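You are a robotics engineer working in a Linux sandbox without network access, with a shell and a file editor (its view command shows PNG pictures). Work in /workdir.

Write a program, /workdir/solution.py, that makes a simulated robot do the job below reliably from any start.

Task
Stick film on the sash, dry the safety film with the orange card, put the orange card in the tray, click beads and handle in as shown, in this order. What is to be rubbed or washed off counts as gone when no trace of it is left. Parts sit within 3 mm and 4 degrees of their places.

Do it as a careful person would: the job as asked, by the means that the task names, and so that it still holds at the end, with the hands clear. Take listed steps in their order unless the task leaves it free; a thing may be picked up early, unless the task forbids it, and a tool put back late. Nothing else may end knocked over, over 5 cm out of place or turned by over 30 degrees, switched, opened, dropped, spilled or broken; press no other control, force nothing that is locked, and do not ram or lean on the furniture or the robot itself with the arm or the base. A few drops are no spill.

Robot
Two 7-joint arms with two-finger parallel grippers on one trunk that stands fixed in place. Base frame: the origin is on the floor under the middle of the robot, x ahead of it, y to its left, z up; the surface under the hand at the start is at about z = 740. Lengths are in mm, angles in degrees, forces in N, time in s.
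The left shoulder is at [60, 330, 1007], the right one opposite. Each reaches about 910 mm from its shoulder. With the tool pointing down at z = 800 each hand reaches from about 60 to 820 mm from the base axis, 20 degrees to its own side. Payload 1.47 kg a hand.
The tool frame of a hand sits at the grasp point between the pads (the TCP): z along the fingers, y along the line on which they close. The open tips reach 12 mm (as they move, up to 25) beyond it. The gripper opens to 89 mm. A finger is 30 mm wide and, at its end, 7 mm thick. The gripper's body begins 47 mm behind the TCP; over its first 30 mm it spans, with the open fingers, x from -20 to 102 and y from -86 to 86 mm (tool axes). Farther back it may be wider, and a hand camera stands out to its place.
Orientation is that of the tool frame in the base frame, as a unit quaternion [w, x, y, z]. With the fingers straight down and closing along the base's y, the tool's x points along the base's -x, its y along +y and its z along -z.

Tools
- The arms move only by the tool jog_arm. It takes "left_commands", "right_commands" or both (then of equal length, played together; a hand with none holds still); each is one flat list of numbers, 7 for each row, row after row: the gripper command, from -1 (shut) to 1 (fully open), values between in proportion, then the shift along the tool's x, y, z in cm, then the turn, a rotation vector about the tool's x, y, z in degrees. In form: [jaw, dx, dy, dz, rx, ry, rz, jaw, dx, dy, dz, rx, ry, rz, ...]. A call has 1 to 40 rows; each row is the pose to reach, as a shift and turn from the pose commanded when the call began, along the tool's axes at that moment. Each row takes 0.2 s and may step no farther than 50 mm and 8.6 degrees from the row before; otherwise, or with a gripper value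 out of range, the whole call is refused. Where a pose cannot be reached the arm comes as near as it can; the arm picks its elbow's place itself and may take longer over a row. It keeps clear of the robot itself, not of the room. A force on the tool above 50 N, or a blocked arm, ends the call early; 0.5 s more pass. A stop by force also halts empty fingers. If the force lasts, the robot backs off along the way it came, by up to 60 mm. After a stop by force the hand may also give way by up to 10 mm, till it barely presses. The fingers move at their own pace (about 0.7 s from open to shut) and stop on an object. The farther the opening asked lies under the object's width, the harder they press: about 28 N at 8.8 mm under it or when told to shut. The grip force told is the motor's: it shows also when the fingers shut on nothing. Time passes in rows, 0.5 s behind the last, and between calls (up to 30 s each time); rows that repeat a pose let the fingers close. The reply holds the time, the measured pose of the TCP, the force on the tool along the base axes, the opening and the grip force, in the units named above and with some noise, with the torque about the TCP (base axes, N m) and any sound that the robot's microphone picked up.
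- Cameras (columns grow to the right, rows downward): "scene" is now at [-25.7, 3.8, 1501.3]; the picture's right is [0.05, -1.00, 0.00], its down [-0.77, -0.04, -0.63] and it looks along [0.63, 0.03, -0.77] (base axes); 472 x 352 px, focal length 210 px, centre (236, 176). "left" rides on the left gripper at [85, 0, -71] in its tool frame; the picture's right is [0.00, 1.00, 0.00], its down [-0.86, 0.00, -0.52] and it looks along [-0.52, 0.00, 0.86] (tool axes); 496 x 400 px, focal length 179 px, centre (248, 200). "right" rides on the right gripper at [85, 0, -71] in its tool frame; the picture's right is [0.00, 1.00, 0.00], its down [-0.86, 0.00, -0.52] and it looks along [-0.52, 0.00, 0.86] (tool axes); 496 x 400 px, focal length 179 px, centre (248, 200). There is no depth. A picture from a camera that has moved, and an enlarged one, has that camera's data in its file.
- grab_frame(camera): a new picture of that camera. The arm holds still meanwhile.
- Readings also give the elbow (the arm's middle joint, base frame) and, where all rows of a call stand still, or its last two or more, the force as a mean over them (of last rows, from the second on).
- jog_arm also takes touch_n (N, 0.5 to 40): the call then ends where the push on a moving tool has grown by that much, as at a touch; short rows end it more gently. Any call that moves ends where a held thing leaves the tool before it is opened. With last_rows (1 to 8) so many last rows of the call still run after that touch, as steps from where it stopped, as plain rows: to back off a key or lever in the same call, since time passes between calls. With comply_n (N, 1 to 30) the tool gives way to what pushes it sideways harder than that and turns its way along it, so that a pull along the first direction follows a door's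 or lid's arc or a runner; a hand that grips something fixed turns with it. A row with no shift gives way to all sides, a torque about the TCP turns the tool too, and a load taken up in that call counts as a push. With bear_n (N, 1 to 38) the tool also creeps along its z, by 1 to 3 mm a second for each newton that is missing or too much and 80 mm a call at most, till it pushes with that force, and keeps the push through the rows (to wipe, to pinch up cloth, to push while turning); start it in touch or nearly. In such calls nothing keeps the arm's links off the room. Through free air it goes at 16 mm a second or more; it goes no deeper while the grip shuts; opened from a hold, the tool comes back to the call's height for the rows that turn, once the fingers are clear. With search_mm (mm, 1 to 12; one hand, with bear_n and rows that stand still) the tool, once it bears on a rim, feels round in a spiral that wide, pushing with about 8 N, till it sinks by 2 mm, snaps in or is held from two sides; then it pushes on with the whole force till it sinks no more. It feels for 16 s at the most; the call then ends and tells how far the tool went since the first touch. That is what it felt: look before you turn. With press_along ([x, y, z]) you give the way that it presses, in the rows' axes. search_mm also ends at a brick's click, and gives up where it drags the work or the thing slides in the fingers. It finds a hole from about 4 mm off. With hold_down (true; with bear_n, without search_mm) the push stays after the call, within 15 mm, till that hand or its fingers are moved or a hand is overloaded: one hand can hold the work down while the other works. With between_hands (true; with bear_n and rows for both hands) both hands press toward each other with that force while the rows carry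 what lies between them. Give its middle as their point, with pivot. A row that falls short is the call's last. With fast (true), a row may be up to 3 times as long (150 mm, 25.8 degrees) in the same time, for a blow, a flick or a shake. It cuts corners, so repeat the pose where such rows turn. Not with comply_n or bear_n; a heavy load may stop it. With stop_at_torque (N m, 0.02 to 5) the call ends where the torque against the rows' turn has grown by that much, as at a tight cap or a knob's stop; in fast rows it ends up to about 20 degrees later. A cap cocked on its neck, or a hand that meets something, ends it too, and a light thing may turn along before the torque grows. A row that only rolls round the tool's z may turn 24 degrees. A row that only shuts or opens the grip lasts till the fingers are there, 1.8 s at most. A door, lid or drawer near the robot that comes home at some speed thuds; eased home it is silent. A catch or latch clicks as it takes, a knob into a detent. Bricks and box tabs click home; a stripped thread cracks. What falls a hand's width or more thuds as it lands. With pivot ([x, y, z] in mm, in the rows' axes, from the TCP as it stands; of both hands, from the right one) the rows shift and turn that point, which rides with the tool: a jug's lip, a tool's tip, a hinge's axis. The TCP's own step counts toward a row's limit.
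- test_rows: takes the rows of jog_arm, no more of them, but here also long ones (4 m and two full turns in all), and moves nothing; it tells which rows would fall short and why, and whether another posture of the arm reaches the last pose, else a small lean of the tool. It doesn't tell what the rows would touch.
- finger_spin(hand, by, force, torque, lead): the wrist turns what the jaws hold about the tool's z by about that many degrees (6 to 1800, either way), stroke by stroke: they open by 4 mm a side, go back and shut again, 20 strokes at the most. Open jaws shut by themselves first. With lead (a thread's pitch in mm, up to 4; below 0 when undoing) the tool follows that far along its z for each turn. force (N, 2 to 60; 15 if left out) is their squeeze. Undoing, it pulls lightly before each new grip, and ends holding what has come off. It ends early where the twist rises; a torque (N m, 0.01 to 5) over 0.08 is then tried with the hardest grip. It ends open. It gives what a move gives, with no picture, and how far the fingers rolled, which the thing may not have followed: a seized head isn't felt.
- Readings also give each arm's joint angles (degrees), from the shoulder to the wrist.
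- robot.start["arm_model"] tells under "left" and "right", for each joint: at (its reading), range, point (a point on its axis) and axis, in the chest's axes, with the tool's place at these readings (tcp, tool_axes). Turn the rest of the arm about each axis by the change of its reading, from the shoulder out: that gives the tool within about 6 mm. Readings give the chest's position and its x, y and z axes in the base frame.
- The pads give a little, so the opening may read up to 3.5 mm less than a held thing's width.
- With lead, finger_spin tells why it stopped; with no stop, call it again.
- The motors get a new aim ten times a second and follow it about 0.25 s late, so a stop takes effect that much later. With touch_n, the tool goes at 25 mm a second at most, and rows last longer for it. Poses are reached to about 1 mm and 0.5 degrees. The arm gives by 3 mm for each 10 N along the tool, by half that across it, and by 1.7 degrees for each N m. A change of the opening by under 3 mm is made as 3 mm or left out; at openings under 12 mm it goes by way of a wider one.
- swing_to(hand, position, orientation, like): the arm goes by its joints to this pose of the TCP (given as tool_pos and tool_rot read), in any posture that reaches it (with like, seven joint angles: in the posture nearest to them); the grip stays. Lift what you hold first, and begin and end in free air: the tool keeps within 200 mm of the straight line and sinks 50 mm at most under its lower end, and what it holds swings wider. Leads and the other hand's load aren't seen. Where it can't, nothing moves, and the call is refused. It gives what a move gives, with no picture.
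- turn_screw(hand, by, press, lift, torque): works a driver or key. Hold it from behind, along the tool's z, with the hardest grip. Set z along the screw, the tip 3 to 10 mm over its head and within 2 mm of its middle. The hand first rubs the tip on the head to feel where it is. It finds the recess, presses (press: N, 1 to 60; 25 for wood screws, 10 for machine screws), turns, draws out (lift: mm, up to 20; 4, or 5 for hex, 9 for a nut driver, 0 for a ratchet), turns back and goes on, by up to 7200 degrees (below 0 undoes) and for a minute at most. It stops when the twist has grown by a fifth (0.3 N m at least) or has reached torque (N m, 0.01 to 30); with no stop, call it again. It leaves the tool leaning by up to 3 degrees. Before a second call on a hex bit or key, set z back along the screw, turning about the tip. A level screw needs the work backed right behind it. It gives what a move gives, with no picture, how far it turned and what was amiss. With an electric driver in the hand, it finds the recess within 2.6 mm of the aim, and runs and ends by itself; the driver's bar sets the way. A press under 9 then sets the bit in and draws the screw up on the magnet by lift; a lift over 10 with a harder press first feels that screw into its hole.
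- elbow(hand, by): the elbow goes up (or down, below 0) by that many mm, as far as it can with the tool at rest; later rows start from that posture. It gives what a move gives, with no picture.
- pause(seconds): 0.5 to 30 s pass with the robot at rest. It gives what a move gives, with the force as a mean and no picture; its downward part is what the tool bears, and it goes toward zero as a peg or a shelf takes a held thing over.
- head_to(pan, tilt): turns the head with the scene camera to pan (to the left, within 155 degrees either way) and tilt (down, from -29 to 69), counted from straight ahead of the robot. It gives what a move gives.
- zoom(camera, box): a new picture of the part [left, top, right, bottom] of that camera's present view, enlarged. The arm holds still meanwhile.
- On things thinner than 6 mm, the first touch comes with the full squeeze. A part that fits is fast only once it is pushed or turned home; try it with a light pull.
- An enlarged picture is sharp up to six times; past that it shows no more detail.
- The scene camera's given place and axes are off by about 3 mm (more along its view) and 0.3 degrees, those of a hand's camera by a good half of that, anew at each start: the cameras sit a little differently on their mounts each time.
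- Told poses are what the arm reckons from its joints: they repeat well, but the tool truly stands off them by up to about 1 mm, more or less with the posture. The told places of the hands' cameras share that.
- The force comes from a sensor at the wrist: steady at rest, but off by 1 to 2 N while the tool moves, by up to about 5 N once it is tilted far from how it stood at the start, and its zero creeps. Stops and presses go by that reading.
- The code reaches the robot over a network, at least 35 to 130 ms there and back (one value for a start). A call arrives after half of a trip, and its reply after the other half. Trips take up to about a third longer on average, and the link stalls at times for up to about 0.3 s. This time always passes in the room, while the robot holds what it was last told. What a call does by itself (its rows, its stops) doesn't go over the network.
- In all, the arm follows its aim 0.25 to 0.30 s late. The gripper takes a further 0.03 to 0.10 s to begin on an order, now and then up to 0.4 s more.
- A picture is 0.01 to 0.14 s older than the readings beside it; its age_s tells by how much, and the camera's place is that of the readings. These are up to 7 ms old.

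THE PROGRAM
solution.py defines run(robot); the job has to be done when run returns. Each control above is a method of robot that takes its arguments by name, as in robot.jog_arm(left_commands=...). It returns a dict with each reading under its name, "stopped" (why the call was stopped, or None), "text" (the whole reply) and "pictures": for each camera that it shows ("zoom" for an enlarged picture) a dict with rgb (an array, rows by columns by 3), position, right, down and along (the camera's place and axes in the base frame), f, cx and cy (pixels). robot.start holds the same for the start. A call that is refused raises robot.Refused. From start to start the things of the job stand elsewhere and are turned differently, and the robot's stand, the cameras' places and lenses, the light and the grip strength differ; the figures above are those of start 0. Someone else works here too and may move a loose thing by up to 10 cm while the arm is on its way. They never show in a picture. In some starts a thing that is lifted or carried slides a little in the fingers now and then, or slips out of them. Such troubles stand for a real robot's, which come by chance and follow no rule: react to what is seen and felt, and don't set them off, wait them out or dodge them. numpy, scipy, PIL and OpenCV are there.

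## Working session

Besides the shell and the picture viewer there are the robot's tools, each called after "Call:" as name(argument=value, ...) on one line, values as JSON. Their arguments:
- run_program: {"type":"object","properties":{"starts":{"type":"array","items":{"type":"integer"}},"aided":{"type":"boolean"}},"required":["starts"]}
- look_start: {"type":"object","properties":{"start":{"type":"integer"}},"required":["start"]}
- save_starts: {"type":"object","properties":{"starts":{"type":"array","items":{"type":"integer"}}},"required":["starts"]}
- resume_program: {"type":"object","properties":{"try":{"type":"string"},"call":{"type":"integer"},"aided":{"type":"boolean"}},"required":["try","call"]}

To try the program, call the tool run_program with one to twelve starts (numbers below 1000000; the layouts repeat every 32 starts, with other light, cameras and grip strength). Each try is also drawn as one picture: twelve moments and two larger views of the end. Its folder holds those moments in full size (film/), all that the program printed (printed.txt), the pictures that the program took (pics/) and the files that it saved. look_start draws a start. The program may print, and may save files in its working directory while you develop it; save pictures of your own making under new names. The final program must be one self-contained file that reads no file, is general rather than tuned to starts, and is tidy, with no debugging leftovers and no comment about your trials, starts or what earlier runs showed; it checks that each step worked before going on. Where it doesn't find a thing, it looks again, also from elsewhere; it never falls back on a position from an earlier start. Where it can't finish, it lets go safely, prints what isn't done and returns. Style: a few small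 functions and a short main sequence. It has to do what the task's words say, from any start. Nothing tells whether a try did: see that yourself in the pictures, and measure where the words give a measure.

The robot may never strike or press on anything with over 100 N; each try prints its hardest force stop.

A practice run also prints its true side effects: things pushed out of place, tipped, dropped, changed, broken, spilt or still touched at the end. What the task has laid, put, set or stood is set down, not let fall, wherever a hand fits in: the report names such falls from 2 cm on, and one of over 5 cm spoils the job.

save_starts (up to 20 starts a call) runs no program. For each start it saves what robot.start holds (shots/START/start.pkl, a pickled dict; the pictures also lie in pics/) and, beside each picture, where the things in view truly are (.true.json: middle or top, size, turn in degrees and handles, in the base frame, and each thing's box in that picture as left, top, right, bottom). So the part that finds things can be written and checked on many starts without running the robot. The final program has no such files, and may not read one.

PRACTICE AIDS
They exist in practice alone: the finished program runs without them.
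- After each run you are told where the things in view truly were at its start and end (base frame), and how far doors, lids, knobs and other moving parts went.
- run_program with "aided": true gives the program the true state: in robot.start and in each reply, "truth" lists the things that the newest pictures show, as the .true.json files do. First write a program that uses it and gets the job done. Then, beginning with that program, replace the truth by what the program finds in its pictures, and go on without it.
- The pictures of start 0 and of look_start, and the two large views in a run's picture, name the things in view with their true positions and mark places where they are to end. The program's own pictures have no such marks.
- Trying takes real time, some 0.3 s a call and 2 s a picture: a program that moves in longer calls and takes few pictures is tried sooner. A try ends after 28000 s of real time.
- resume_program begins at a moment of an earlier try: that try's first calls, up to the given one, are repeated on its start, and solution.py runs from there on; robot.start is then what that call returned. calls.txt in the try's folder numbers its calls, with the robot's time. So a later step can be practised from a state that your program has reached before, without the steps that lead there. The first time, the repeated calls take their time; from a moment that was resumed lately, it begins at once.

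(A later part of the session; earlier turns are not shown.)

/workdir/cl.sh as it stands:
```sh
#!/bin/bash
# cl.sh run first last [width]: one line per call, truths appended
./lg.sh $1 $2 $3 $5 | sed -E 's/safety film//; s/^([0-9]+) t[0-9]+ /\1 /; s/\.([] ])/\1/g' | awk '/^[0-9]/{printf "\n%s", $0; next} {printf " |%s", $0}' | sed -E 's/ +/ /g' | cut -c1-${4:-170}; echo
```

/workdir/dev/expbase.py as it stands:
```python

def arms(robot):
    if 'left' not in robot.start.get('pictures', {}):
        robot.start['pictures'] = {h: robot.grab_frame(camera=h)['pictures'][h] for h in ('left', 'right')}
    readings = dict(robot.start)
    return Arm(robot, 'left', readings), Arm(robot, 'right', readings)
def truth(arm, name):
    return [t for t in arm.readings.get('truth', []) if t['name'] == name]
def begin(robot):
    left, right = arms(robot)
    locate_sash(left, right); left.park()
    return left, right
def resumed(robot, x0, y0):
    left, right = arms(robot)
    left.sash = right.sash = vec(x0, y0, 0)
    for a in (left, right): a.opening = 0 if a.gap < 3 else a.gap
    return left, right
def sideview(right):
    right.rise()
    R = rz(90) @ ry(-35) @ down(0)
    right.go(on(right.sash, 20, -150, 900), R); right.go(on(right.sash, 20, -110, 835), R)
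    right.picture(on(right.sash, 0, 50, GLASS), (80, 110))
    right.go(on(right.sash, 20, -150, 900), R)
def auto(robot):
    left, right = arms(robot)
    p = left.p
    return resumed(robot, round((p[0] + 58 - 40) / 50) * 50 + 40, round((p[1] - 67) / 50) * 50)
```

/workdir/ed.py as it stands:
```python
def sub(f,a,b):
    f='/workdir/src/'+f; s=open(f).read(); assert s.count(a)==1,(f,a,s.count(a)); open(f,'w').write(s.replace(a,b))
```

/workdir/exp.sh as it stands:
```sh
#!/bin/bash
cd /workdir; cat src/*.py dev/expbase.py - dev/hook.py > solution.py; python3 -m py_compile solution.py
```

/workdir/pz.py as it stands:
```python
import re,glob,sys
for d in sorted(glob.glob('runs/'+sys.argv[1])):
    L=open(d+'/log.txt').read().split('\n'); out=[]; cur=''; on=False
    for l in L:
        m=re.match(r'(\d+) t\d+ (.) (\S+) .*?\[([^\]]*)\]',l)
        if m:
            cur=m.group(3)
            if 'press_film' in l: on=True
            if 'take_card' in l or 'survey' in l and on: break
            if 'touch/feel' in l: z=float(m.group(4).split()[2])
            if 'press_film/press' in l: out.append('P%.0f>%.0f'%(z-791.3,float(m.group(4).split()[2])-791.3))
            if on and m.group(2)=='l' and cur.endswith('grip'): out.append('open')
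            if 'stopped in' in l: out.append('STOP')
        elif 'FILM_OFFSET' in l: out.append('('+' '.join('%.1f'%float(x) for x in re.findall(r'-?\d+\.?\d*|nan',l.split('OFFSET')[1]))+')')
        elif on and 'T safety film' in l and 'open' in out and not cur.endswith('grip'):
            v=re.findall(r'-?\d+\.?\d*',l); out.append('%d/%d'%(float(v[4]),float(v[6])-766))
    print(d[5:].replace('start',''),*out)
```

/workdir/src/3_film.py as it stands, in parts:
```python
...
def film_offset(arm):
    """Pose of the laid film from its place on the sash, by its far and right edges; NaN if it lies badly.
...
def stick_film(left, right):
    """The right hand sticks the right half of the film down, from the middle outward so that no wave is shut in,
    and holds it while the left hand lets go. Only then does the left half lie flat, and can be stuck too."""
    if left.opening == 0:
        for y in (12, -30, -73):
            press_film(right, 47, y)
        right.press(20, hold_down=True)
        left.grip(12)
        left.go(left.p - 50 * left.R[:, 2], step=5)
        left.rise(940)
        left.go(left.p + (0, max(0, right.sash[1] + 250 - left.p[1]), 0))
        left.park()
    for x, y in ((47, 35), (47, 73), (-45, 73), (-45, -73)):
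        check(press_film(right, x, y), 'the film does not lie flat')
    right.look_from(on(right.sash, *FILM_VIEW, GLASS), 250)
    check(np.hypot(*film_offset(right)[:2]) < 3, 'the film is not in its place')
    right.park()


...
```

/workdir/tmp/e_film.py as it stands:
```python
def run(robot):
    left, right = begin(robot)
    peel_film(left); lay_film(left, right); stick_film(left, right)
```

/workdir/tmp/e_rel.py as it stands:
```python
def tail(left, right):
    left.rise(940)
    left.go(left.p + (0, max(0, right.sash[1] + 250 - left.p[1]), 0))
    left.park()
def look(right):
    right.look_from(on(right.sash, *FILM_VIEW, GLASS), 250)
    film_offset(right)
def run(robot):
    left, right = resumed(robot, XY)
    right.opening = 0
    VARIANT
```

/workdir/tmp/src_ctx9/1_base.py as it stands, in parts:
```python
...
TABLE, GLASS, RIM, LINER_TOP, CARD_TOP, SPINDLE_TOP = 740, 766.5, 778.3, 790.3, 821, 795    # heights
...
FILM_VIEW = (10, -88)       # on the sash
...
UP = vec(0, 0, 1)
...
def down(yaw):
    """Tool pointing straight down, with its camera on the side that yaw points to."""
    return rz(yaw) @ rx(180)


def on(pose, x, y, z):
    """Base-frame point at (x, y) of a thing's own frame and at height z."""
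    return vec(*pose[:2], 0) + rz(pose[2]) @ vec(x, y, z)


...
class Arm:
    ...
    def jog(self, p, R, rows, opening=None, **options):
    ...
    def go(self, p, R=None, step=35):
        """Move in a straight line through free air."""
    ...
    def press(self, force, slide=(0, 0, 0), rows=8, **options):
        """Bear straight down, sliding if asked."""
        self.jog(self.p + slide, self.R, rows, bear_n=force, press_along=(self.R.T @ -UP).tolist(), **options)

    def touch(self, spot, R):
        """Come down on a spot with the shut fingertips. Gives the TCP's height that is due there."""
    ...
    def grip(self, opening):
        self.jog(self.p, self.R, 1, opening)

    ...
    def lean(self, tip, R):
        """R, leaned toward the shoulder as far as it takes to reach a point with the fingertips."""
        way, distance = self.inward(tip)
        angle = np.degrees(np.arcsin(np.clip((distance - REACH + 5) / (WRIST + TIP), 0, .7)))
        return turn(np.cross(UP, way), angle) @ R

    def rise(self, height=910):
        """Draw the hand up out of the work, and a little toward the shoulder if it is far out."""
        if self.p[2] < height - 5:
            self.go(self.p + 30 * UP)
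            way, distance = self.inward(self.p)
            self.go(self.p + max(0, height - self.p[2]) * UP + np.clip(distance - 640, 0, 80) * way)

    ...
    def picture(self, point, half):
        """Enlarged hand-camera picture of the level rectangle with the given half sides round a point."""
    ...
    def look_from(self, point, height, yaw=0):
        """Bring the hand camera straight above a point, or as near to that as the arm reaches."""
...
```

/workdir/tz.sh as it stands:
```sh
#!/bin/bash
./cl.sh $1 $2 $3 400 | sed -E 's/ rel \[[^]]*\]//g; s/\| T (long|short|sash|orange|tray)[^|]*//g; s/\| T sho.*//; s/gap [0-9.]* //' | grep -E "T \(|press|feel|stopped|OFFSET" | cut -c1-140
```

```bash
cd /workdir && ./tz.sh 098_start25 0 66; grep OFFSET runs/098_start25/log.txt
```

```text
1 r press {'b': 20} [736.4 -122.2 792] F [-6 -2 20] | T (689, -51, 784) -90 8 (766, 802) 
2 l grip [629.8 16.8 803.7] F [0 0 0] | T (689, -51, 782) -90 9 (766, 798)
3 l go [591.9 16.6 835.4] F [0 0 0] | T (689, -51, 767) -90 0 (766, 768)
7 l park/swing [300 449.8 1049.7] F [0 0 0] | OFFSET RF [-4.6 -1.9 19.6] [736.6 -122.1 792.1]
13 r film_offset/picture [632 -137.7 929.4] F [0 0 0] | refine [690.62 -48.4 0.23] 1 1.0 | refine [689.3 -48.86 0.2] 1 1.0 | FILM_OFFSET [-1
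      OFFSET RF [-4.6 -1.9 19.6] [ 736.6 -122.1  792.1]
      FILM_OFFSET [-1.32 -0.46 -0.03]
```

```bash
cd /workdir && sed 's/XY/590, 0/; s/VARIANT/tail(left, right); right.press(3); right.press(3, (0, 50, 0), rows=12); right.press(3, (0, 50, 0), rows=12); right.press(3, (0, 50, 0), rows=12); look(right)/' tmp/e_rel.py | ./exp.sh
```

```text
(no output)
```

Call:
resume_program(try="094_start50", call=65, aided=true)

```text
start 50: the program ran to its end; ended at 141 s after 15 calls; force stops 0; side effects: none; picture: runs/099_start50/film.png
truly, at the start (base frame, mm): safety film middle [644.0, 310.0, 790.0], turned -90.0 degrees; orange card middle [463.0, 235.0, 785.0], turned -90.0 degrees; tray top [486.0, 418.0, 744.0], turned -82.0 degrees; long bead middle [733.0, -377.0, 745.0], turned 70.0 degrees; short bead middle [522.0, -260.0, 745.0], turned -100.0 degrees; long bead middle [529.0, -458.0, 745.0], turned 101.0 degrees; short bead middle [606.0, -364.0, 745.0], turned 24.0 degrees; sash handle middle [421.0, -128.0, 749.0], turned -109.0 degrees; drip tray middle [486.0, 418.0, 751.0], turned -82.0 degrees
truly, at the end (base frame, mm): safety film middle [590.0, 0.0, 769.0], turned -90.0 degrees; orange card middle [463.0, 235.0, 785.0], turned -90.0 degrees; tray top [486.0, 418.0, 744.0], turned -82.0 degrees; long bead middle [733.0, -377.0, 745.0], turned 70.0 degrees; short bead middle [522.0, -260.0, 745.0], turned -100.0 degrees; long bead middle [529.0, -458.0, 745.0], turned 101.0 degrees; short bead middle [606.0, -364.0, 745.0], turned 24.0 degrees; sash handle middle [421.0, -128.0, 749.0], turned -109.0 degrees; small sash middle [590.0, 0.0, 773.0], turned -90.0 degrees; drip tray middle [486.0, 418.0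, 751.0], turned -82.0 degrees; sash leaflet middle [935.0, -71.0, 873.0], turned -92.0 degrees
```

```bash
cd /workdir && ./tz.sh 099_start50 0 66; grep OFFSET runs/099_start50/log.txt
```

```text
1 l rise/go [495.4 68.5 863.5] F [-1 1 0] | T (590, 0, 769) -90 6 (766, 771) 
5 r press {'b': 3} [637.6 -71.7 791] F [1 1 3] 
6 r press {'b': 3} [637.1 -22.3 791.3] F [0 -2 2] 
7 r press {'b': 3} [635.9 28.9 794.5] F [0 -2 2] 
8 r press {'b': 3} [638.1 77.9 791] F [-1 -2 4] 
13 r film_offset/picture [531.9 -87.9 929.1] F [0 0 0] | refine [588.43 1.58 0.01] 1 1.0 | refine [589.31 1.36 -0.49] 1 1.0 | FILM_OFFSET [0
      FILM_OFFSET [ 0.88 -0.22 -0.5 ]
```

```bash
cd /workdir && python3 - <<'EOF'
from ed import sub
sub('3_film.py', "right.press(20, hold_down=True)", "right.press(20, (-3.5, -3, 0), hold_down=True)")
EOF
./exp.sh < tmp/e_film.py
```

```text
(no output)
```

Call:
run_program(starts=[50,82,121,80,81,83,84,85,86,87,88,230], aided=true)

```text
start 50: the program ran to its end; ended at 167 s after 100 calls; force stops 0; side effects: none; picture: runs/100_start50/film.png
truly, at the start (base frame, mm): safety film middle [644.0, 310.0, 790.0], turned -90.0 degrees; orange card middle [463.0, 235.0, 785.0], turned -90.0 degrees; tray top [486.0, 418.0, 744.0], turned -82.0 degrees; long bead middle [733.0, -377.0, 745.0], turned 70.0 degrees; short bead middle [522.0, -260.0, 745.0], turned -100.0 degrees; long bead middle [529.0, -458.0, 745.0], turned 101.0 degrees; short bead middle [606.0, -364.0, 745.0], turned 24.0 degrees; sash handle middle [421.0, -128.0, 749.0], turned -109.0 degrees; drip tray middle [486.0, 418.0, 751.0], turned -82.0 degrees
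truly, at the end (base frame, mm): safety film middle [591.0, 0.0, 767.0], turned -91.0 degrees; orange card middle [463.0, 235.0, 785.0], turned -90.0 degrees; tray top [486.0, 418.0, 744.0], turned -82.0 degrees; long bead middle [733.0, -377.0, 745.0], turned 70.0 degrees; short bead middle [522.0, -260.0, 745.0], turned -100.0 degrees; long bead middle [529.0, -458.0, 745.0], turned 101.0 degrees; short bead middle [606.0, -364.0, 745.0], turned 24.0 degrees; sash handle middle [421.0, -128.0, 749.0], turned -109.0 degrees; drip tray middle [486.0, 418.0, 751.0], turned -82.0 degrees

start 82: the program ran to its end; ended at 162 s after 99 calls; force stops 0; side effects: none; picture: runs/100_start82/film.png
truly, at the start (base frame, mm): safety film middle [644.0, 310.0, 790.0], turned -90.0 degrees; orange card middle [463.0, 235.0, 785.0], turned -90.0 degrees; tray top [486.0, 418.0, 744.0], turned -82.0 degrees; long bead middle [733.0, -377.0, 745.0], turned 70.0 degrees; short bead middle [522.0, -260.0, 745.0], turned -100.0 degrees; long bead middle [529.0, -458.0, 745.0], turned 101.0 degrees; short bead middle [606.0, -364.0, 745.0], turned 24.0 degrees; sash handle middle [421.0, -128.0, 749.0], turned -109.0 degrees; small sash middle [590.0, 0.0, 773.0], turned -90.0 degrees; drip tray middle [486.0, 418.0, 751.0], turned -82.0 degrees
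truly, at the end (base frame, mm): safety film middle [591.0, -2.0, 767.0], turned -90.0 degrees; orange card middle [463.0, 235.0, 785.0], turned -90.0 degrees; tray top [486.0, 418.0, 744.0], turned -82.0 degrees; long bead middle [733.0, -377.0, 745.0], turned 70.0 degrees; short bead middle [522.0, -260.0, 745.0], turned -100.0 degrees; long bead middle [529.0, -458.0, 745.0], turned 101.0 degrees; short bead middle [606.0, -364.0, 745.0], turned 24.0 degrees; sash handle middle [421.0, -128.0, 749.0], turned -109.0 degrees; drip tray middle [486.0, 418.0, 751.0], turned -82.0 degrees

start 121: the program ran to its end; ended at 164 s after 100 calls; force stops 0; side effects: none; picture: runs/100_start121/film.png
truly, at the start (base frame, mm): safety film middle [744.0, 260.0, 790.0], turned -90.0 degrees; orange card middle [563.0, 185.0, 785.0], turned -90.0 degrees; tray top [583.0, 326.0, 744.0], turned -100.0 degrees; long bead middle [751.0, -385.0, 745.0], turned 86.0 degrees; short bead middle [649.0, -311.0, 745.0], turned -124.0 degrees; long bead middle [708.0, -230.0, 745.0], turned -178.0 degrees; short bead middle [633.0, -522.0, 745.0], turned -126.0 degrees; sash handle middle [527.0, -277.0, 749.0], turned -46.0 degrees; drip tray middle [583.0, 326.0, 751.0], turned -100.0 degrees
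truly, at the end (base frame, mm): safety film middle [689.0, -50.0, 767.0], turned -90.0 degrees; orange card middle [563.0, 185.0, 785.0], turned -90.0 degrees; tray top [583.0, 326.0, 744.0], turned -100.0 degrees; long bead middle [751.0, -385.0, 745.0], turned 86.0 degrees; short bead middle [649.0, -311.0, 745.0], turned -124.0 degrees; long bead middle [708.0, -230.0, 745.0], turned -178.0 degrees; short bead middle [633.0, -522.0, 745.0], turned -126.0 degrees; sash handle middle [527.0, -277.0, 749.0], turned -46.0 degrees; drip tray middle [583.0, 326.0, 751.0], turned -100.0 degrees

start 80: the program ran to its end; ended at 169 s after 100 calls; force stops 0; side effects: none; picture: runs/100_start80/film.png
truly, at the start (base frame, mm): safety film middle [694.0, 210.0, 790.0], turned -90.0 degrees; orange card middle [513.0, 135.0, 785.0], turned -90.0 degrees; tray top [515.0, 275.0, 744.0], turned -87.0 degrees; long bead middle [795.0, -298.0, 750.0], turned -99.0 degrees; short bead middle [487.0, -213.0, 745.0], turned -10.0 degrees; long bead middle [737.0, -390.0, 745.0], turned 95.0 degrees; short bead middle [586.0, -429.0, 745.0], turned -12.0 degrees; sash handle middle [463.0, -44.0, 749.0], turned -51.0 degrees; drip tray middle [515.0, 275.0, 751.0], turned -87.0 degrees; small sash middle [640.0, -100.0, 773.0], turned -90.0 degrees
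truly, at the end (base frame, mm): safety film middle [641.0, -101.0, 767.0], turned -90.0 degrees; orange card middle [513.0, 135.0, 785.0], turned -90.0 degrees; tray top [515.0, 275.0, 744.0], turned -87.0 degrees; long bead middle [795.0, -298.0, 750.0], turned -99.0 degrees; short bead middle [487.0, -213.0, 745.0], turned -10.0 degrees; long bead middle [737.0, -390.0, 745.0], turned 95.0 degrees; short bead middle [586.0, -429.0, 745.0], turned -12.0 degrees; sash handle middle [463.0, -44.0, 749.0], turned -51.0 degrees; drip tray middle [515.0, 275.0, 751.0], turned -87.0 degrees

start 81: the program ran to its end; ended at 165 s after 101 calls; force stops 0; side effects: none; picture: runs/100_start81/film.png
truly, at the start (base frame, mm): safety film middle [694.0, 210.0, 790.0], turned -90.0 degrees; orange card middle [513.0, 135.0, 785.0], turned -90.0 degrees; tray top [557.0, 285.0, 744.0], turned -102.0 degrees; long bead middle [726.0, -482.0, 745.0], turned -80.0 degrees; short bead middle [835.0, -431.0, 745.0], turned 3.0 degrees; long bead middle [586.0, -559.0, 745.0], turned -34.0 degrees; short bead middle [466.0, -148.0, 745.0], turned -147.0 degrees; sash handle middle [522.0, -396.0, 749.0], turned -74.0 degrees; drip tray middle [557.0, 285.0, 751.0], turned -102.0 degrees
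truly, at the end (base frame, mm): safety film middle [640.0, -100.0, 767.0], turned -91.0 degrees; orange card middle [513.0, 135.0, 785.0], turned -90.0 degrees; tray top [557.0, 285.0, 744.0], turned -102.0 degrees; long bead middle [726.0, -482.0, 745.0], turned -80.0 degrees; short bead middle [835.0, -431.0, 745.0], turned 3.0 degrees; long bead middle [586.0, -559.0, 745.0], turned -34.0 degrees; short bead middle [466.0, -148.0, 745.0], turned -147.0 degrees; sash handle middle [522.0, -396.0, 749.0], turned -74.0 degrees; drip tray middle [557.0, 285.0, 751.0], turned -102.0 degrees

start 83: the program ran to its end; ended at 165 s after 99 calls; force stops 0; side effects: none; picture: runs/100_start83/film.png
truly, at the start (base frame, mm): safety film middle [644.0, 260.0, 790.0], turned -90.0 degrees; orange card middle [463.0, 185.0, 785.0], turned -90.0 degrees; tray top [468.0, 368.0, 744.0], turned -80.0 degrees; long bead middle [603.0, -401.0, 745.0], turned 70.0 degrees; short bead middle [868.0, -298.0, 745.0], turned 80.0 degrees; long bead middle [804.0, -381.0, 745.0], turned 169.0 degrees; short bead middle [441.0, -265.0, 745.0], turned -37.0 degrees; sash handle middle [479.0, -385.0, 749.0], turned 66.0 degrees; drip tray middle [468.0, 368.0, 751.0], turned -80.0 degrees; small sash middle [590.0, -50.0, 773.0], turned -90.0 degrees
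truly, at the end (base frame, mm): safety film middle [590.0, -51.0, 767.0], turned -90.0 degrees; orange card middle [463.0, 185.0, 785.0], turned -90.0 degrees; tray top [468.0, 368.0, 744.0], turned -80.0 degrees; long bead middle [603.0, -401.0, 745.0], turned 70.0 degrees; short bead middle [868.0, -298.0, 745.0], turned 80.0 degrees; long bead middle [804.0, -381.0, 745.0], turned 169.0 degrees; short bead middle [441.0, -265.0, 745.0], turned -37.0 degrees; sash handle middle [479.0, -385.0, 749.0], turned 66.0 degrees; drip tray middle [468.0, 368.0, 751.0], turned -80.0 degrees

start 84: the program ran to its end; ended at 169 s after 100 calls; force stops 0; side effects: none; picture: runs/100_start84/film.png
truly, at the start (base frame, mm): safety film middle [644.0, 260.0, 790.0], turned -90.0 degrees; orange card middle [463.0, 185.0, 785.0], turned -90.0 degrees; tray top [495.0, 362.0, 744.0], turned -109.0 degrees; long bead middle [767.0, -206.0, 745.0], turned -87.0 degrees; short bead middle [438.0, -277.0, 745.0], turned -60.0 degrees; long bead middle [536.0, -474.0, 745.0], turned -33.0 degrees; short bead middle [535.0, -277.0, 745.0], turned -3.0 degrees; sash handle middle [658.0, -300.0, 749.0], turned 33.0 degrees; drip tray middle [495.0, 362.0, 751.0], turned -109.0 degrees; small sash middle [590.0, -50.0, 773.0], turned -90.0 degrees
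truly, at the end (base frame, mm): safety film middle [590.0, -51.0, 767.0], turned -90.0 degrees; orange card middle [463.0, 185.0, 785.0], turned -90.0 degrees; tray top [495.0, 362.0, 744.0], turned -109.0 degrees; long bead middle [767.0, -206.0, 745.0], turned -87.0 degrees; short bead middle [438.0, -277.0, 745.0], turned -60.0 degrees; long bead middle [536.0, -474.0, 745.0], turned -33.0 degrees; short bead middle [535.0, -277.0, 745.0], turned -3.0 degrees; sash handle middle [658.0, -300.0, 749.0], turned 33.0 degrees; drip tray middle [495.0, 362.0, 751.0], turned -109.0 degrees

start 85: the program ran to its end; ended at 162 s after 100 calls; force stops 0; side effects: none; picture: runs/100_start85/film.png
truly, at the start (base frame, mm): safety film middle [644.0, 360.0, 790.0], turned -90.0 degrees; orange card middle [463.0, 285.0, 785.0], turned -90.0 degrees; tray top [491.0, 481.0, 744.0], turned -85.0 degrees; long bead middle [536.0, -128.0, 745.0], turned 179.0 degrees; short bead middle [671.0, -312.0, 745.0], turned 41.0 degrees; long bead middle [773.0, -298.0, 745.0], turned 104.0 degrees; short bead middle [765.0, -53.0, 745.0], turned 163.0 degrees; sash handle middle [552.0, -258.0, 749.0], turned 118.0 degrees; drip tray middle [491.0, 481.0, 751.0], turned -85.0 degrees; small sash middle [590.0, 50.0, 773.0], turned -90.0 degrees
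truly, at the end (base frame, mm): safety film middle [592.0, 51.0, 767.0], turned -90.0 degrees; orange card middle [463.0, 285.0, 785.0], turned -90.0 degrees; tray top [491.0, 481.0, 744.0], turned -85.0 degrees; long bead middle [536.0, -128.0, 745.0], turned 179.0 degrees; short bead middle [671.0, -312.0, 745.0], turned 41.0 degrees; long bead middle [773.0, -298.0, 745.0], turned 104.0 degrees; short bead middle [765.0, -53.0, 745.0], turned 163.0 degrees; sash handle middle [552.0, -258.0, 749.0], turned 118.0 degrees; drip tray middle [491.0, 481.0, 751.0], turned -85.0 degrees

start 86: the program ran to its end; ended at 168 s after 100 calls; force stops 0; side effects: none; picture: runs/100_start86/film.png
truly, at the start (base frame, mm): safety film middle [694.0, 260.0, 790.0], turned -90.0 degrees; orange card middle [513.0, 185.0, 785.0], turned -90.0 degrees; tray top [506.0, 380.0, 744.0], turned -91.0 degrees; long bead middle [602.0, -463.0, 745.0], turned 16.0 degrees; short bead middle [459.0, -77.0, 745.0], turned -22.0 degrees; long bead middle [856.0, -390.0, 745.0], turned -179.0 degrees; short bead middle [548.0, -312.0, 745.0], turned -116.0 degrees; sash handle middle [667.0, -299.0, 749.0], turned -122.0 degrees; small sash middle [640.0, -50.0, 773.0], turned -90.0 degrees
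truly, at the end (base frame, mm): safety film middle [640.0, -50.0, 767.0], turned -90.0 degrees; orange card middle [513.0, 185.0, 785.0], turned -90.0 degrees; tray top [506.0, 380.0, 744.0], turned -91.0 degrees; long bead middle [602.0, -463.0, 745.0], turned 16.0 degrees; short bead middle [459.0, -77.0, 745.0], turned -22.0 degrees; long bead middle [856.0, -390.0, 745.0], turned -179.0 degrees; short bead middle [548.0, -312.0, 745.0], turned -116.0 degrees; sash handle middle [667.0, -299.0, 749.0], turned -122.0 degrees; drip tray middle [506.0, 380.0, 751.0], turned -91.0 degrees

start 87: the program ran to its end; ended at 164 s after 100 calls; force stops 0; side effects: none; picture: runs/100_start87/film.png
truly, at the start (base frame, mm): safety film middle [694.0, 360.0, 790.0], turned -90.0 degrees; orange card middle [513.0, 285.0, 785.0], turned -90.0 degrees; tray top [535.0, 438.0, 744.0], turned -85.0 degrees; long bead middle [771.0, -274.0, 745.0], turned -96.0 degrees; short bead middle [463.0, 31.0, 745.0], turned 1.0 degrees; long bead middle [813.0, -59.0, 745.0], turned -106.0 degrees; short bead middle [554.0, -165.0, 745.0], turned -65.0 degrees; sash handle middle [644.0, -267.0, 749.0], turned 118.0 degrees; small sash middle [640.0, 50.0, 773.0], turned -90.0 degrees; drip tray middle [535.0, 438.0, 751.0], turned -85.0 degrees
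truly, at the end (base frame, mm): safety film middle [641.0, 50.0, 767.0], turned -89.0 degrees; orange card middle [513.0, 285.0, 785.0], turned -90.0 degrees; tray top [535.0, 438.0, 744.0], turned -85.0 degrees; long bead middle [771.0, -274.0, 745.0], turned -96.0 degrees; short bead middle [463.0, 31.0, 745.0], turned 1.0 degrees; long bead middle [813.0, -59.0, 745.0], turned -106.0 degrees; short bead middle [554.0, -165.0, 745.0], turned -65.0 degrees; sash handle middle [644.0, -267.0, 749.0], turned 118.0 degrees; drip tray middle [535.0, 438.0, 751.0], turned -85.0 degrees

start 88: the program ran to its end; ended at 163 s after 100 calls; force stops 0; side effects: none; picture: runs/100_start88/film.png
truly, at the start (base frame, mm): safety film middle [594.0, 260.0, 790.0], turned -90.0 degrees; orange card middle [413.0, 185.0, 785.0], turned -90.0 degrees; tray top [459.0, 342.0, 744.0], turned -82.0 degrees; long bead middle [523.0, -464.0, 745.0], turned 128.0 degrees; short bead middle [484.0, -287.0, 745.0], turned 89.0 degrees; long bead middle [711.0, -347.0, 745.0], turned -15.0 degrees; short bead middle [527.0, -334.0, 750.0], turned -95.0 degrees; sash handle middle [382.0, -262.0, 749.0], turned 104.0 degrees; drip tray middle [459.0, 342.0, 751.0], turned -82.0 degrees; small sash middle [540.0, -50.0, 773.0], turned -90.0 degrees
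truly, at the end (base frame, mm): safety film middle [540.0, -50.0, 767.0], turned -89.0 degrees; orange card middle [413.0, 185.0, 785.0], turned -90.0 degrees; tray top [459.0, 342.0, 744.0], turned -82.0 degrees; long bead middle [523.0, -464.0, 745.0], turned 128.0 degrees; short bead middle [484.0, -287.0, 745.0], turned 89.0 degrees; long bead middle [711.0, -347.0, 745.0], turned -15.0 degrees; short bead middle [527.0, -334.0, 750.0], turned -95.0 degrees; sash handle middle [382.0, -262.0, 749.0], turned 104.0 degrees; drip tray middle [459.0, 342.0, 751.0], turned -82.0 degrees

start 230: the program ran to its end; ended at 211 s after 128 calls; force stops 0; side effects: none; picture: runs/100_start230/film.png
truly, at the start (base frame, mm): safety film middle [644.0, 310.0, 790.0], turned -90.0 degrees; orange card middle [463.0, 235.0, 785.0], turned -90.0 degrees; tray top [524.0, 433.0, 744.0], turned -84.0 degrees; long bead middle [557.0, -244.0, 745.0], turned 159.0 degrees; short bead middle [626.0, -430.0, 745.0], turned 71.0 degrees; long bead middle [698.0, -353.0, 745.0], turned -170.0 degrees; short bead middle [759.0, -135.0, 745.0], turned 174.0 degrees; sash handle middle [437.0, 2.0, 749.0], turned -76.0 degrees; small sash middle [590.0, 0.0, 773.0], turned -90.0 degrees; drip tray middle [524.0, 433.0, 751.0], turned -84.0 degrees
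truly, at the end (base frame, mm): safety film middle [589.0, -1.0, 767.0], turned -90.0 degrees; orange card middle [463.0, 235.0, 785.0], turned -90.0 degrees; tray top [524.0, 433.0, 744.0], turned -84.0 degrees; long bead middle [557.0, -244.0, 745.0], turned 159.0 degrees; short bead middle [626.0, -430.0, 745.0], turned 71.0 degrees; long bead middle [698.0, -353.0, 745.0], turned -170.0 degrees; short bead middle [759.0, -135.0, 745.0], turned 174.0 degrees; sash handle middle [437.0, 2.0, 749.0], turned -76.0 degrees; drip tray middle [524.0, 433.0, 751.0], turned -84.0 degrees
```

```bash
cd /workdir; python3 pz.py '100*'; grep -h "stick_film/press" runs/100*/log.txt | grep "'b': 20" | cut -c1-90
```

```text
100_121 (-0.4 -0.1 -0.6) P2>2 P1>1 P0>0 open 3/3 3/4 4/4 P2>2 2/3 0/1 P3>2 P-0>-0 P-0>-0 (-0.3 -0.1 -0.5)
100_230 (1.1 -0.1 1.7) (1.2 -0.1 1.7) (1.1 -0.1 1.6) (1.1 0.0 1.4) (1.2 -0.1 1.5) (1.2 -0.1 1.5) (1.2 -0.0 1.4) (1.2 -0.1 1.3) (-0.4 -1.1 -0.3) P7>0 P0>-0 P0>-0 open 0/2 P0>0 P1>1 P0>0 P0>0 (0.2 -0.8 -0.0)
100_50 (0.8 -0.2 -0.8) P0>-0 P-0>-0 P-0>-0 open 0/2 P0>0 P0>0 P-0>-0 P-0>-0 (0.9 0.1 -0.6)
100_80 (0.1 -1.6 -0.0) P-0>-0 P0>-0 P-0>-0 open 4/4 0/1 P-0>-0 P-0>-0 P0>-0 P0>-0 (0.9 -1.0 0.0)
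100_81 (-0.2 -0.5 -0.4) P9>-0 P-0>-0 P-0>-0 open 0/1 P-0>-0 P0>-0 P-0>-0 P-0>-0 0/1 (0.1 -0.5 -0.8)
100_82 (1.3 -1.2 -0.4) P-0>-0 P0>-0 P-0>-0 open 0/1 P-0>-0 P0>0 P0>-0 P-0>-0 (1.3 -0.5 -0.4)
100_83 (0.1 -0.3 0.2) P-0>-0 P-0>-0 P-0>-0 open 0/2 P-0>-0 P-0>-0 P-0>-0 P-0>-0 (0.1 -0.8 0.2)
100_84 (0.6 -0.4 -0.5) P4>-0 P0>0 P0>-0 open 0/2 P0>0 P-0>-0 P0>-0 P0>-0 (0.6 -0.4 -0.4)
100_85 (0.3 -0.3 0.5) P5>3 P1>0 P0>0 open 0/1 P1>1 P2>2 P0>0 P0>0 (2.0 0.2 0.1)
100_86 (-0.8 -0.9 -0.5) P3>0 P0>0 P0>0 open 0/1 0/1 P1>0 P2>1 P0>-0 P0>0 (0.2 -0.8 0.2)
100_87 (1.6 0.1 0.4) P2>2 P1>1 P0>0 open 4/5 5/5 P2>2 5/4 P3>3 P0>0 5/5 0/1 P0>0 (1.6 -0.1 0.5)
100_88 (0.6 -0.5 0.5) P1>1 P0>0 P0>0 open 0/2 P0>0 P1>0 P0>0 P0>0 (0.5 -0.4 0.6)
63 t104 r stick_film/press {'b': 20} [ 737.3 -123.4  791.6] F [-1  1 19] gap 0.0 q [17 58 
91 t152 r stick_film/press {'b': 20} [637.9 -72.9 791.1] F [-2  0 18] gap 0.0 q [20 43  5 
63 t110 r stick_film/press {'b': 20} [636.9 -71.5 791. ] F [-2  0 19] gap 0.0 q [20 43  5 
63 t113 r stick_film/press {'b': 20} [ 688.7 -172.7  791.1] F [-3  1 19] gap 0.0 q [13 46 
63 t109 r stick_film/press {'b': 20} [ 687.9 -172.2  790.9] F [-2  1 19] gap 0.0 q [13 46 
63 t107 r stick_film/press {'b': 20} [637.5 -72.5 791. ] F [-2  0 18] gap 0.0 q [20 43  5 
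63 t110 r stick_film/press {'b': 20} [ 637.1 -124.6  790.8] F [-5  0 19] gap 0.0 q [17 39 
63 t111 r stick_film/press {'b': 20} [ 637.6 -123.   791.1] F [-2  0 18] gap 0.0 q [17 39 
63 t107 r stick_film/press {'b': 20} [637.7 -21.4 791.6] F [-1  0 18] gap 0.0 q [25 47  4 
63 t111 r stick_film/press {'b': 20} [ 687.3 -123.   791.4] F [-2  0 19] gap 0.0 q [17 49 
63 t108 r stick_film/press {'b': 20} [687.5 -23.3 791.2] F [-4 -1 20] gap 0.0 q [25 58  2 
63 t110 r stick_film/press {'b': 20} [ 587.9 -124.2  791.4] F [-2  0 19] gap 0.0 q [ 16  3
```

```bash
cd /workdir && ./tz.sh 100_start87 62 100; ./tz.sh 100_start121 62 100; ./tz.sh 100_start80 62 76
```

```text
62 r press_film/press {'b': 7} [687.5 -23 791.4] F [-3 -2 7] | T (642, 50, 785) -90 7 (766, 804)
63 r stick_film/press {'b': 20} [687.5 -23.3 791.2] F [-4 -1 20] 
64 l stick_film/grip [581.9 117.6 804.2] F [0 0 0] | T (642, 50, 783) -90 9 (766, 800)
65 l stick_film/go [543.9 117.4 835.6] F [0 0 0] | T (641, 51, 769) -89 4 (766, 771)
68 l stick_film/go [544.1 299.4 940.3] F [0 0 0] | T (641, 51, 769) -89 5 (766, 771)
74 r touch/feel {'t': 3} [683 82.4 793.7] F [0 0 1] TOUCH
75 r press_film/press {'b': 7} [683.2 82.5 793.4] F [-1 -1 6] | T (641, 51, 768) -89 5 (766, 770)
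80 r touch/feel {'t': 3} [681.9 119.6 794.3] F [0 0 1] TOUCH
81 r press_film/press {'b': 7} [682.2 119.9 793.9] F [-1 -2 7] 
86 r touch/feel {'t': 3} [594.6 123.3 791.6] F [0 0 0] TOUCH
87 r press_film/press {'b': 7} [594.7 123.4 791.5] F [-2 -1 7] | T (641, 51, 768) -89 5 (766, 771)
92 r touch/feel {'t': 3} [594.9 -23 791.6] F [0 0 0] TOUCH | T (641, 50, 767) -89 0 (766, 767)
93 r press_film/press {'b': 7} [596.5 -22.6 791.4] F [-1 -1 6] 
99 r film_offset/picture [581.7 -37.8 929.4] F [0 0 0] | refine [640.7 49.94 0.18] 1 1.0 | refine [642.28 49.83 0.65] 1 1.0 | FILM_OFFSET [1
62 r press_film/press {'b': 7} [737.4 -123.3 791.7] F [-2 -1 8] 
63 r stick_film/press {'b': 20} [737.3 -123.4 791.6] F [-1 1 19] | T (689, -50, 785) -91 5 (766, 803)
64 l stick_film/grip [630.6 16.1 804.2] F [0 0 0] | T (689, -49, 783) -90 7 (766, 800)
65 l stick_film/go [592.3 16.5 836.1] F [0 0 1] | T (689, -50, 768) -90 3 (766, 769)
70 r touch/go [733.3 -126.2 810.6] F [0 0 0] | T (689, -50, 768) -90 3 (766, 770)
74 r touch/feel {'t': 3} [733.4 -15.8 793.6] F [0 0 1] TOUCH | T (689, -50, 768) -90 4 (766, 770)
75 r press_film/press {'b': 7} [733.5 -15.8 793.3] F [-2 -1 7] | T (689, -50, 768) -90 2 (766, 769)
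76 r touch/go [732.9 -16.3 822.2] F [0 0 0] | T (689, -50, 767) -90 0 (766, 767)
80 r touch/feel {'t': 3} [732.1 20.2 793.9] F [0 0 1] TOUCH
81 r press_film/press {'b': 7} [732.3 20.2 793.5] F [-4 -2 7] 
86 r touch/feel {'t': 3} [645.4 23 791.2] F [0 0 0] TOUCH
87 r press_film/press {'b': 7} [646.3 23.6 791.2] F [-3 -2 7] 
92 r touch/feel {'t': 3} [646.4 -121.7 791.2] F [0 0 0] TOUCH
93 r press_film/press {'b': 7} [646.4 -121.7 791.1] F [-2 -2 7] 
99 r film_offset/picture [631.3 -138.2 928.5] F [0 0 0] | refine [690.37 -49.82 0.06] 1 1.0 | refine [690.07 -49.9 -0.42] 1 1.0 | FILM_OFFSE
62 r press_film/press {'b': 7} [688.7 -172.7 791.2] F [-3 -1 8] | T (641, -102, 785) -90 6 (766, 803)
63 r stick_film/press {'b': 20} [688.7 -172.7 791.1] F [-3 1 19] | T (641, -102, 785) -90 5 (766, 803)
64 l stick_film/grip [581.4 -34 803.5] F [0 0 -1] | T (641, -101, 783) -90 8 (766, 799)
65 l stick_film/go [543.3 -33.3 835.6] F [0 0 0] | T (641, -101, 768) -90 4 (766, 770)
74 r touch/feel {'t': 3} [687.3 -64.4 791.2] F [0 0 1] TOUCH | T (641, -101, 767) -90 0 (766, 767)
75 r press_film/press {'b': 7} [687.5 -64.3 791.1] F [-4 -2 8] 
```

```bash
cd /workdir && ./exp.sh <<'EOF'
def run(robot):
    left, right = resumed(robot, 590, 0)
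    for x, y, f, s in ((52, 25, 36, (-6, -3, 0)), (52, 35, 36, (-6, -3, 0)), (47, 60, 25, (-4, 12, 0)), (47, -20, 25, (-4, -14, 0)), (0, 30, 36, (-6, -3, 0)), (-45, -20, 25, (-4, -14, 0))):
        spot = on(right.sash, x, y, GLASS)
        right.touch(spot, right.lean(spot, down(0)))
        right.press(f, s, rows=14)
        right.go(right.p + 25 * UP)
        right.picture(on(right.sash, 20, 30, GLASS), (80, 110))
    right.look_from(on(right.sash, *FILM_VIEW, GLASS), 250)
    film_offset(right)
EOF
```

```text
(no output)
```

Call:
resume_program(try="094_start50", call=100, aided=true)

```text
start 50: the program ran to its end; ended at 251 s after 58 calls; force stops 0; side effects: none; picture: runs/101_start50/film.png
truly, at the start (base frame, mm): safety film middle [644.0, 310.0, 790.0], turned -90.0 degrees; orange card middle [463.0, 235.0, 785.0], turned -90.0 degrees; tray top [486.0, 418.0, 744.0], turned -82.0 degrees; long bead middle [733.0, -377.0, 745.0], turned 70.0 degrees; short bead middle [522.0, -260.0, 745.0], turned -100.0 degrees; long bead middle [529.0, -458.0, 745.0], turned 101.0 degrees; short bead middle [606.0, -364.0, 745.0], turned 24.0 degrees; sash handle middle [421.0, -128.0, 749.0], turned -109.0 degrees; drip tray middle [486.0, 418.0, 751.0], turned -82.0 degrees
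truly, at the end (base frame, mm): safety film middle [591.0, 1.0, 769.0], turned -90.0 degrees; orange card middle [463.0, 235.0, 785.0], turned -90.0 degrees; tray top [486.0, 418.0, 744.0], turned -82.0 degrees; long bead middle [733.0, -377.0, 745.0], turned 70.0 degrees; short bead middle [522.0, -260.0, 745.0], turned -100.0 degrees; long bead middle [529.0, -458.0, 745.0], turned 101.0 degrees; short bead middle [606.0, -364.0, 745.0], turned 24.0 degrees; sash handle middle [421.0, -128.0, 749.0], turned -109.0 degrees; small sash middle [590.0, 0.0, 773.0], turned -90.0 degrees; drip tray middle [486.0, 418.0, 751.0], turned -82.0 degrees; sash leaflet middle [935.0, -71.0, 873.0], turned -92.0 degrees
```

```bash
cd /workdir && ./tz.sh 101_start50 0 66; ls runs/101_start50/pics | grep zoom.png
```

```text
1 r touch/go [300.6 -449.9 1060.2] F [0 -1 0] | T (590, 0, 769) -90 6 (766, 771) 
4 r touch/feel {'t': 3} [641.9 24.2 795.1] F [0 -1 1] TOUCH
5 r press {'b': 36} [642.6 24.6 793.4] F [-5 -5 34] 
13 r touch/feel {'t': 3} [642 35.3 793.8] F [0 0 1] TOUCH
14 r press {'b': 36} [641.7 35.2 793.4] F [-6 -6 35] 
22 r touch/feel {'t': 3} [636.6 59.6 791.5] F [0 -1 1] TOUCH
23 r press {'b': 25} [640.1 65.8 790.9] F [-3 -14 24] | T (591, 1, 769) -90 6 (766, 771)
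30 r touch/feel {'t': 3} [637.2 -19.9 791.3] F [0 -1 1] TOUCH
31 r press {'b': 25} [637.1 -20.3 791.1] F [0 8 23] | T (591, 1, 769) -91 6 (766, 771)
38 r touch/feel {'t': 3} [589.8 30.5 794.3] F [0 0 1] TOUCH
39 r press {'b': 36} [590.2 30.8 793.8] F [-7 -7 36] 
47 r touch/feel {'t': 3} [545.4 -19.8 791.4] F [0 0 1] TOUCH
48 r press {'b': 25} [545 -20.5 791.1] F [0 11 22] 
56 r film_offset/picture [532.3 -88.1 929] F [0 0 0] | refine [588.86 1.73 -0.05] 1 1.0 | refine [589.66 1.65 -0.59] 1 1.0 | FILM_OFFSET [0.
139_zoom.png
149_zoom.png
158_zoom.png
167_zoom.png
177_zoom.png
186_zoom.png
191_zoom.png
```

```bash
cd /workdir && cat > tmp/e_n.py <<'EOF'
def run(robot):
    left, right = auto(robot)
    right.opening = 0
    left.jog(left.p + NUDGE, left.R, 4)
    left.grip(12); left.go(left.p - 50 * left.R[:, 2], step=5)
    left.rise(940)
    left.go(left.p + (0, max(0, right.sash[1] + 250 - left.p[1]), 0))
    right.look_from(on(right.sash, *FILM_VIEW, GLASS), 250)
    film_offset(right)
EOF
sed 's/NUDGE/(-1.5, 1.5, 0)/' tmp/e_n.py | ./exp.sh
```

```text
(no output)
```

Call:
resume_program(try="094_start50", call=63, aided=true)

```text
start 50: the program ran to its end; ended at 128 s after 14 calls; force stops 0; side effects: none; picture: runs/102_start50/film.png
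truly, at the start (base frame, mm): safety film middle [644.0, 310.0, 790.0], turned -90.0 degrees; orange card middle [463.0, 235.0, 785.0], turned -90.0 degrees; tray top [486.0, 418.0, 744.0], turned -82.0 degrees; long bead middle [733.0, -377.0, 745.0], turned 70.0 degrees; short bead middle [522.0, -260.0, 745.0], turned -100.0 degrees; long bead middle [529.0, -458.0, 745.0], turned 101.0 degrees; short bead middle [606.0, -364.0, 745.0], turned 24.0 degrees; sash handle middle [421.0, -128.0, 749.0], turned -109.0 degrees; drip tray middle [486.0, 418.0, 751.0], turned -82.0 degrees
truly, at the end (base frame, mm): safety film middle [590.0, 1.0, 767.0], turned -90.0 degrees; orange card middle [463.0, 235.0, 785.0], turned -90.0 degrees; long bead middle [733.0, -377.0, 745.0], turned 70.0 degrees; short bead middle [522.0, -260.0, 745.0], turned -100.0 degrees; long bead middle [529.0, -458.0, 745.0], turned 101.0 degrees; short bead middle [606.0, -364.0, 745.0], turned 24.0 degrees; sash handle middle [421.0, -128.0, 749.0], turned -109.0 degrees; small sash middle [590.0, 0.0, 773.0], turned -90.0 degrees; drip tray middle [486.0, 418.0, 751.0], turned -82.0 degrees; sash leaflet middle [935.0, -71.0, 873.0], turned -92.0 degrees
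```

Call:
resume_program(try="100_start87", call=63, aided=true)

```text
start 87: the program ran to its end; ended at 124 s after 14 calls; force stops 0; side effects: none; picture: runs/103_start87/film.png
truly, at the start (base frame, mm): safety film middle [694.0, 360.0, 790.0], turned -90.0 degrees; orange card middle [513.0, 285.0, 785.0], turned -90.0 degrees; tray top [535.0, 438.0, 744.0], turned -85.0 degrees; long bead middle [771.0, -274.0, 745.0], turned -96.0 degrees; short bead middle [463.0, 31.0, 745.0], turned 1.0 degrees; long bead middle [813.0, -59.0, 745.0], turned -106.0 degrees; short bead middle [554.0, -165.0, 745.0], turned -65.0 degrees; sash handle middle [644.0, -267.0, 749.0], turned 118.0 degrees; small sash middle [640.0, 50.0, 773.0], turned -90.0 degrees; drip tray middle [535.0, 438.0, 751.0], turned -85.0 degrees
truly, at the end (base frame, mm): safety film middle [641.0, 51.0, 769.0], turned -89.0 degrees; orange card middle [513.0, 285.0, 785.0], turned -90.0 degrees; long bead middle [771.0, -274.0, 745.0], turned -96.0 degrees; short bead middle [463.0, 31.0, 745.0], turned 1.0 degrees; long bead middle [813.0, -59.0, 745.0], turned -106.0 degrees; short bead middle [554.0, -165.0, 745.0], turned -65.0 degrees; sash handle middle [644.0, -267.0, 749.0], turned 118.0 degrees; small sash middle [640.0, 50.0, 773.0], turned -90.0 degrees; drip tray middle [535.0, 438.0, 751.0], turned -85.0 degrees; sash leaflet middle [983.0, 14.0, 873.0], turned -91.0 degrees
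```

Call:
resume_program(try="100_start121", call=63, aided=true)

```text
start 121: the program ran to its end; ended at 121 s after 14 calls; force stops 0; side effects: none; picture: runs/104_start121/film.png
truly, at the start (base frame, mm): safety film middle [744.0, 260.0, 790.0], turned -90.0 degrees; orange card middle [563.0, 185.0, 785.0], turned -90.0 degrees; tray top [583.0, 326.0, 744.0], turned -100.0 degrees; long bead middle [751.0, -385.0, 745.0], turned 86.0 degrees; short bead middle [649.0, -311.0, 745.0], turned -124.0 degrees; long bead middle [708.0, -230.0, 745.0], turned -178.0 degrees; short bead middle [633.0, -522.0, 745.0], turned -126.0 degrees; sash handle middle [527.0, -277.0, 749.0], turned -46.0 degrees; drip tray middle [583.0, 326.0, 751.0], turned -100.0 degrees
truly, at the end (base frame, mm): safety film middle [689.0, -50.0, 767.0], turned -90.0 degrees; orange card middle [563.0, 185.0, 785.0], turned -90.0 degrees; long bead middle [751.0, -385.0, 745.0], turned 86.0 degrees; short bead middle [649.0, -311.0, 745.0], turned -124.0 degrees; long bead middle [708.0, -230.0, 745.0], turned -178.0 degrees; short bead middle [633.0, -522.0, 745.0], turned -126.0 degrees; sash handle middle [527.0, -277.0, 749.0], turned -46.0 degrees; small sash middle [690.0, -50.0, 773.0], turned -90.0 degrees; drip tray middle [583.0, 326.0, 751.0], turned -100.0 degrees; sash leaflet middle [1000.0, -107.0, 873.0], turned -87.0 degrees
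```

Call:
resume_program(try="100_start80", call=63, aided=true)

```text
start 80: the program ran to its end; ended at 130 s after 14 calls; force stops 0; side effects: none; picture: runs/105_start80/film.png
truly, at the start (base frame, mm): safety film middle [694.0, 210.0, 790.0], turned -90.0 degrees; orange card middle [513.0, 135.0, 785.0], turned -90.0 degrees; tray top [515.0, 275.0, 744.0], turned -87.0 degrees; long bead middle [795.0, -298.0, 750.0], turned -99.0 degrees; short bead middle [487.0, -213.0, 745.0], turned -10.0 degrees; long bead middle [737.0, -390.0, 745.0], turned 95.0 degrees; short bead middle [586.0, -429.0, 745.0], turned -12.0 degrees; sash handle middle [463.0, -44.0, 749.0], turned -51.0 degrees; drip tray middle [515.0, 275.0, 751.0], turned -87.0 degrees; small sash middle [640.0, -100.0, 773.0], turned -90.0 degrees
truly, at the end (base frame, mm): safety film middle [640.0, -101.0, 767.0], turned -90.0 degrees; orange card middle [513.0, 135.0, 785.0], turned -90.0 degrees; long bead middle [795.0, -298.0, 750.0], turned -99.0 degrees; short bead middle [487.0, -213.0, 745.0], turned -10.0 degrees; long bead middle [737.0, -390.0, 745.0], turned 95.0 degrees; short bead middle [586.0, -429.0, 745.0], turned -12.0 degrees; sash handle middle [463.0, -44.0, 749.0], turned -51.0 degrees; small sash middle [640.0, -100.0, 773.0], turned -90.0 degrees; drip tray middle [515.0, 275.0, 751.0], turned -87.0 degrees; sash leaflet middle [1004.0, -148.0, 873.0], turned -91.0 degrees
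```

```bash
cd /workdir && for r in $(ls runs | tail -4); do echo == $r; ./tz.sh $r 0 30 | grep -v picture; grep OFFSET runs/$r/log.txt; done
```

```text
== 102_start50
1 l [532.8 67.8 802.8] F [2 -2 0] | T (590, 0, 784) -90 9 (766, 803) 
2 l grip [532.6 68.1 802.5] F [-2 1 1] | T (590, 1, 782) -90 9 (766, 798)
3 l go [493.4 69.5 834.4] F [-1 1 0] | T (590, 1, 767) -90 0 (766, 767)
      FILM_OFFSET [ 0.76  0.3  -0.46]
== 103_start87
1 l [581.8 117.4 805.1] F [3 -3 0] | T (642, 50, 786) -89 6 (766, 805) 
2 l grip [581.8 117.6 805.4] F [0 0 0] | T (642, 50, 784) -89 9 (766, 801)
3 l go [542.1 119 835.7] F [0 0 0] | T (641, 51, 769) -89 4 (766, 771)
      FILM_OFFSET [1.36 0.6  0.62]
== 104_start121
1 l [630.5 15.6 804.4] F [4 -4 0] | T (689, -50, 786) -90 7 (766, 805) 
2 l grip [629.8 15.9 805.2] F [0 0 0] | T (689, -50, 784) -90 0 (766, 801)
3 l go [590.9 18.2 835.8] F [1 0 0] | T (689, -50, 767) -90 0 (766, 767)
      FILM_OFFSET [-0.34 -0.06 -0.41]
== 105_start80
1 l [581.7 -33.9 803.9] F [4 -4 -1] | T (641, -102, 785) -90 6 (766, 804) 
2 l grip [581.5 -33.7 803.6] F [0 0 0] | T (641, -101, 783) -90 7 (766, 800)
3 l go [541.9 -32.3 835.4] F [0 1 -1] | T (640, -101, 767) -90 0 (766, 767)
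      FILM_OFFSET [ 1.1  -1.42  0.12]
```

```bash
cd /workdir && sed 's/NUDGE/(-2.5, 3, 0)/' tmp/e_n.py | ./exp.sh
```

```text
(no output)
```

Call:
resume_program(try="100_start87", call=63, aided=true)

```text
start 87: the program ran to its end; ended at 124 s after 15 calls; force stops 0; side effects: none; picture: runs/106_start87/film.png
truly, at the start (base frame, mm): safety film middle [694.0, 360.0, 790.0], turned -90.0 degrees; orange card middle [513.0, 285.0, 785.0], turned -90.0 degrees; tray top [535.0, 438.0, 744.0], turned -85.0 degrees; long bead middle [771.0, -274.0, 745.0], turned -96.0 degrees; short bead middle [463.0, 31.0, 745.0], turned 1.0 degrees; long bead middle [813.0, -59.0, 745.0], turned -106.0 degrees; short bead middle [554.0, -165.0, 745.0], turned -65.0 degrees; sash handle middle [644.0, -267.0, 749.0], turned 118.0 degrees; small sash middle [640.0, 50.0, 773.0], turned -90.0 degrees; drip tray middle [535.0, 438.0, 751.0], turned -85.0 degrees
truly, at the end (base frame, mm): safety film middle [641.0, 51.0, 769.0], turned -89.0 degrees; orange card middle [513.0, 285.0, 785.0], turned -90.0 degrees; long bead middle [771.0, -274.0, 745.0], turned -96.0 degrees; short bead middle [463.0, 31.0, 745.0], turned 1.0 degrees; long bead middle [813.0, -59.0, 745.0], turned -106.0 degrees; short bead middle [554.0, -165.0, 745.0], turned -65.0 degrees; sash handle middle [644.0, -267.0, 749.0], turned 118.0 degrees; small sash middle [640.0, 50.0, 773.0], turned -90.0 degrees; drip tray middle [535.0, 438.0, 751.0], turned -85.0 degrees; sash leaflet middle [983.0, 14.0, 873.0], turned -91.0 degrees
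```

Call:
resume_program(try="098_start25", call=89, aided=true)

```text
start 25: the program crashed; ended at 159 s after 11 calls; force stops 0; side effects: none; picture: runs/107_start25/film.png
truly, at the start (base frame, mm): safety film middle [744.0, 260.0, 790.0], turned -90.0 degrees; orange card middle [563.0, 185.0, 785.0], turned -90.0 degrees; tray top [583.0, 326.0, 744.0], turned -100.0 degrees; long bead middle [751.0, -385.0, 745.0], turned 86.0 degrees; short bead middle [648.0, -311.0, 745.0], turned -124.0 degrees; long bead middle [708.0, -231.0, 745.0], turned -178.0 degrees; short bead middle [633.0, -522.0, 745.0], turned -126.0 degrees; sash handle middle [527.0, -278.0, 749.0], turned -47.0 degrees; drip tray middle [583.0, 326.0, 751.0], turned -100.0 degrees; small sash middle [690.0, -50.0, 773.0], turned -90.0 degrees
truly, at the end (base frame, mm): safety film middle [688.0, -49.0, 768.0], turned -90.0 degrees; orange card middle [563.0, 185.0, 785.0], turned -90.0 degrees; long bead middle [751.0, -385.0, 745.0], turned 86.0 degrees; short bead middle [648.0, -311.0, 745.0], turned -124.0 degrees; long bead middle [708.0, -231.0, 745.0], turned -178.0 degrees; short bead middle [633.0, -522.0, 745.0], turned -126.0 degrees; sash handle middle [527.0, -278.0, 749.0], turned -47.0 degrees; small sash middle [690.0, -50.0, 773.0], turned -90.0 degrees; drip tray middle [583.0, 326.0, 751.0], turned -100.0 degrees; sash leaflet middle [1000.0, -108.0, 873.0], turned -87.0 degrees
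Traceback (most recent call last):
  File "solution.py", line 1080, in run
    try: _run(robot)
         ~~~~^^^^^^^
  File "solution.py", line 1048, in run
    film_offset(right)
    ~~~~~~~~~~~^^^^^^^
  File "solution.py", line 1085, in w_
    r = f(*a, **k); log('      ' + n.upper(), None if r is None else np.round(r, 2)); return r
  File "solution.py", line 526, in film_offset
    picture = arm.picture(on(arm.sash, 15, -10, GLASS), (95, 130))
  File "solution.py", line 235, in picture
    camera = dict(self.robot.start['pictures'][self.hand], position=self.p + self.R @ CAMERA,
                  ~~~~~~~~~~~~~~~~~~~~~~~~~~~~^^^^^^^^^^^
KeyError: 'right'
```

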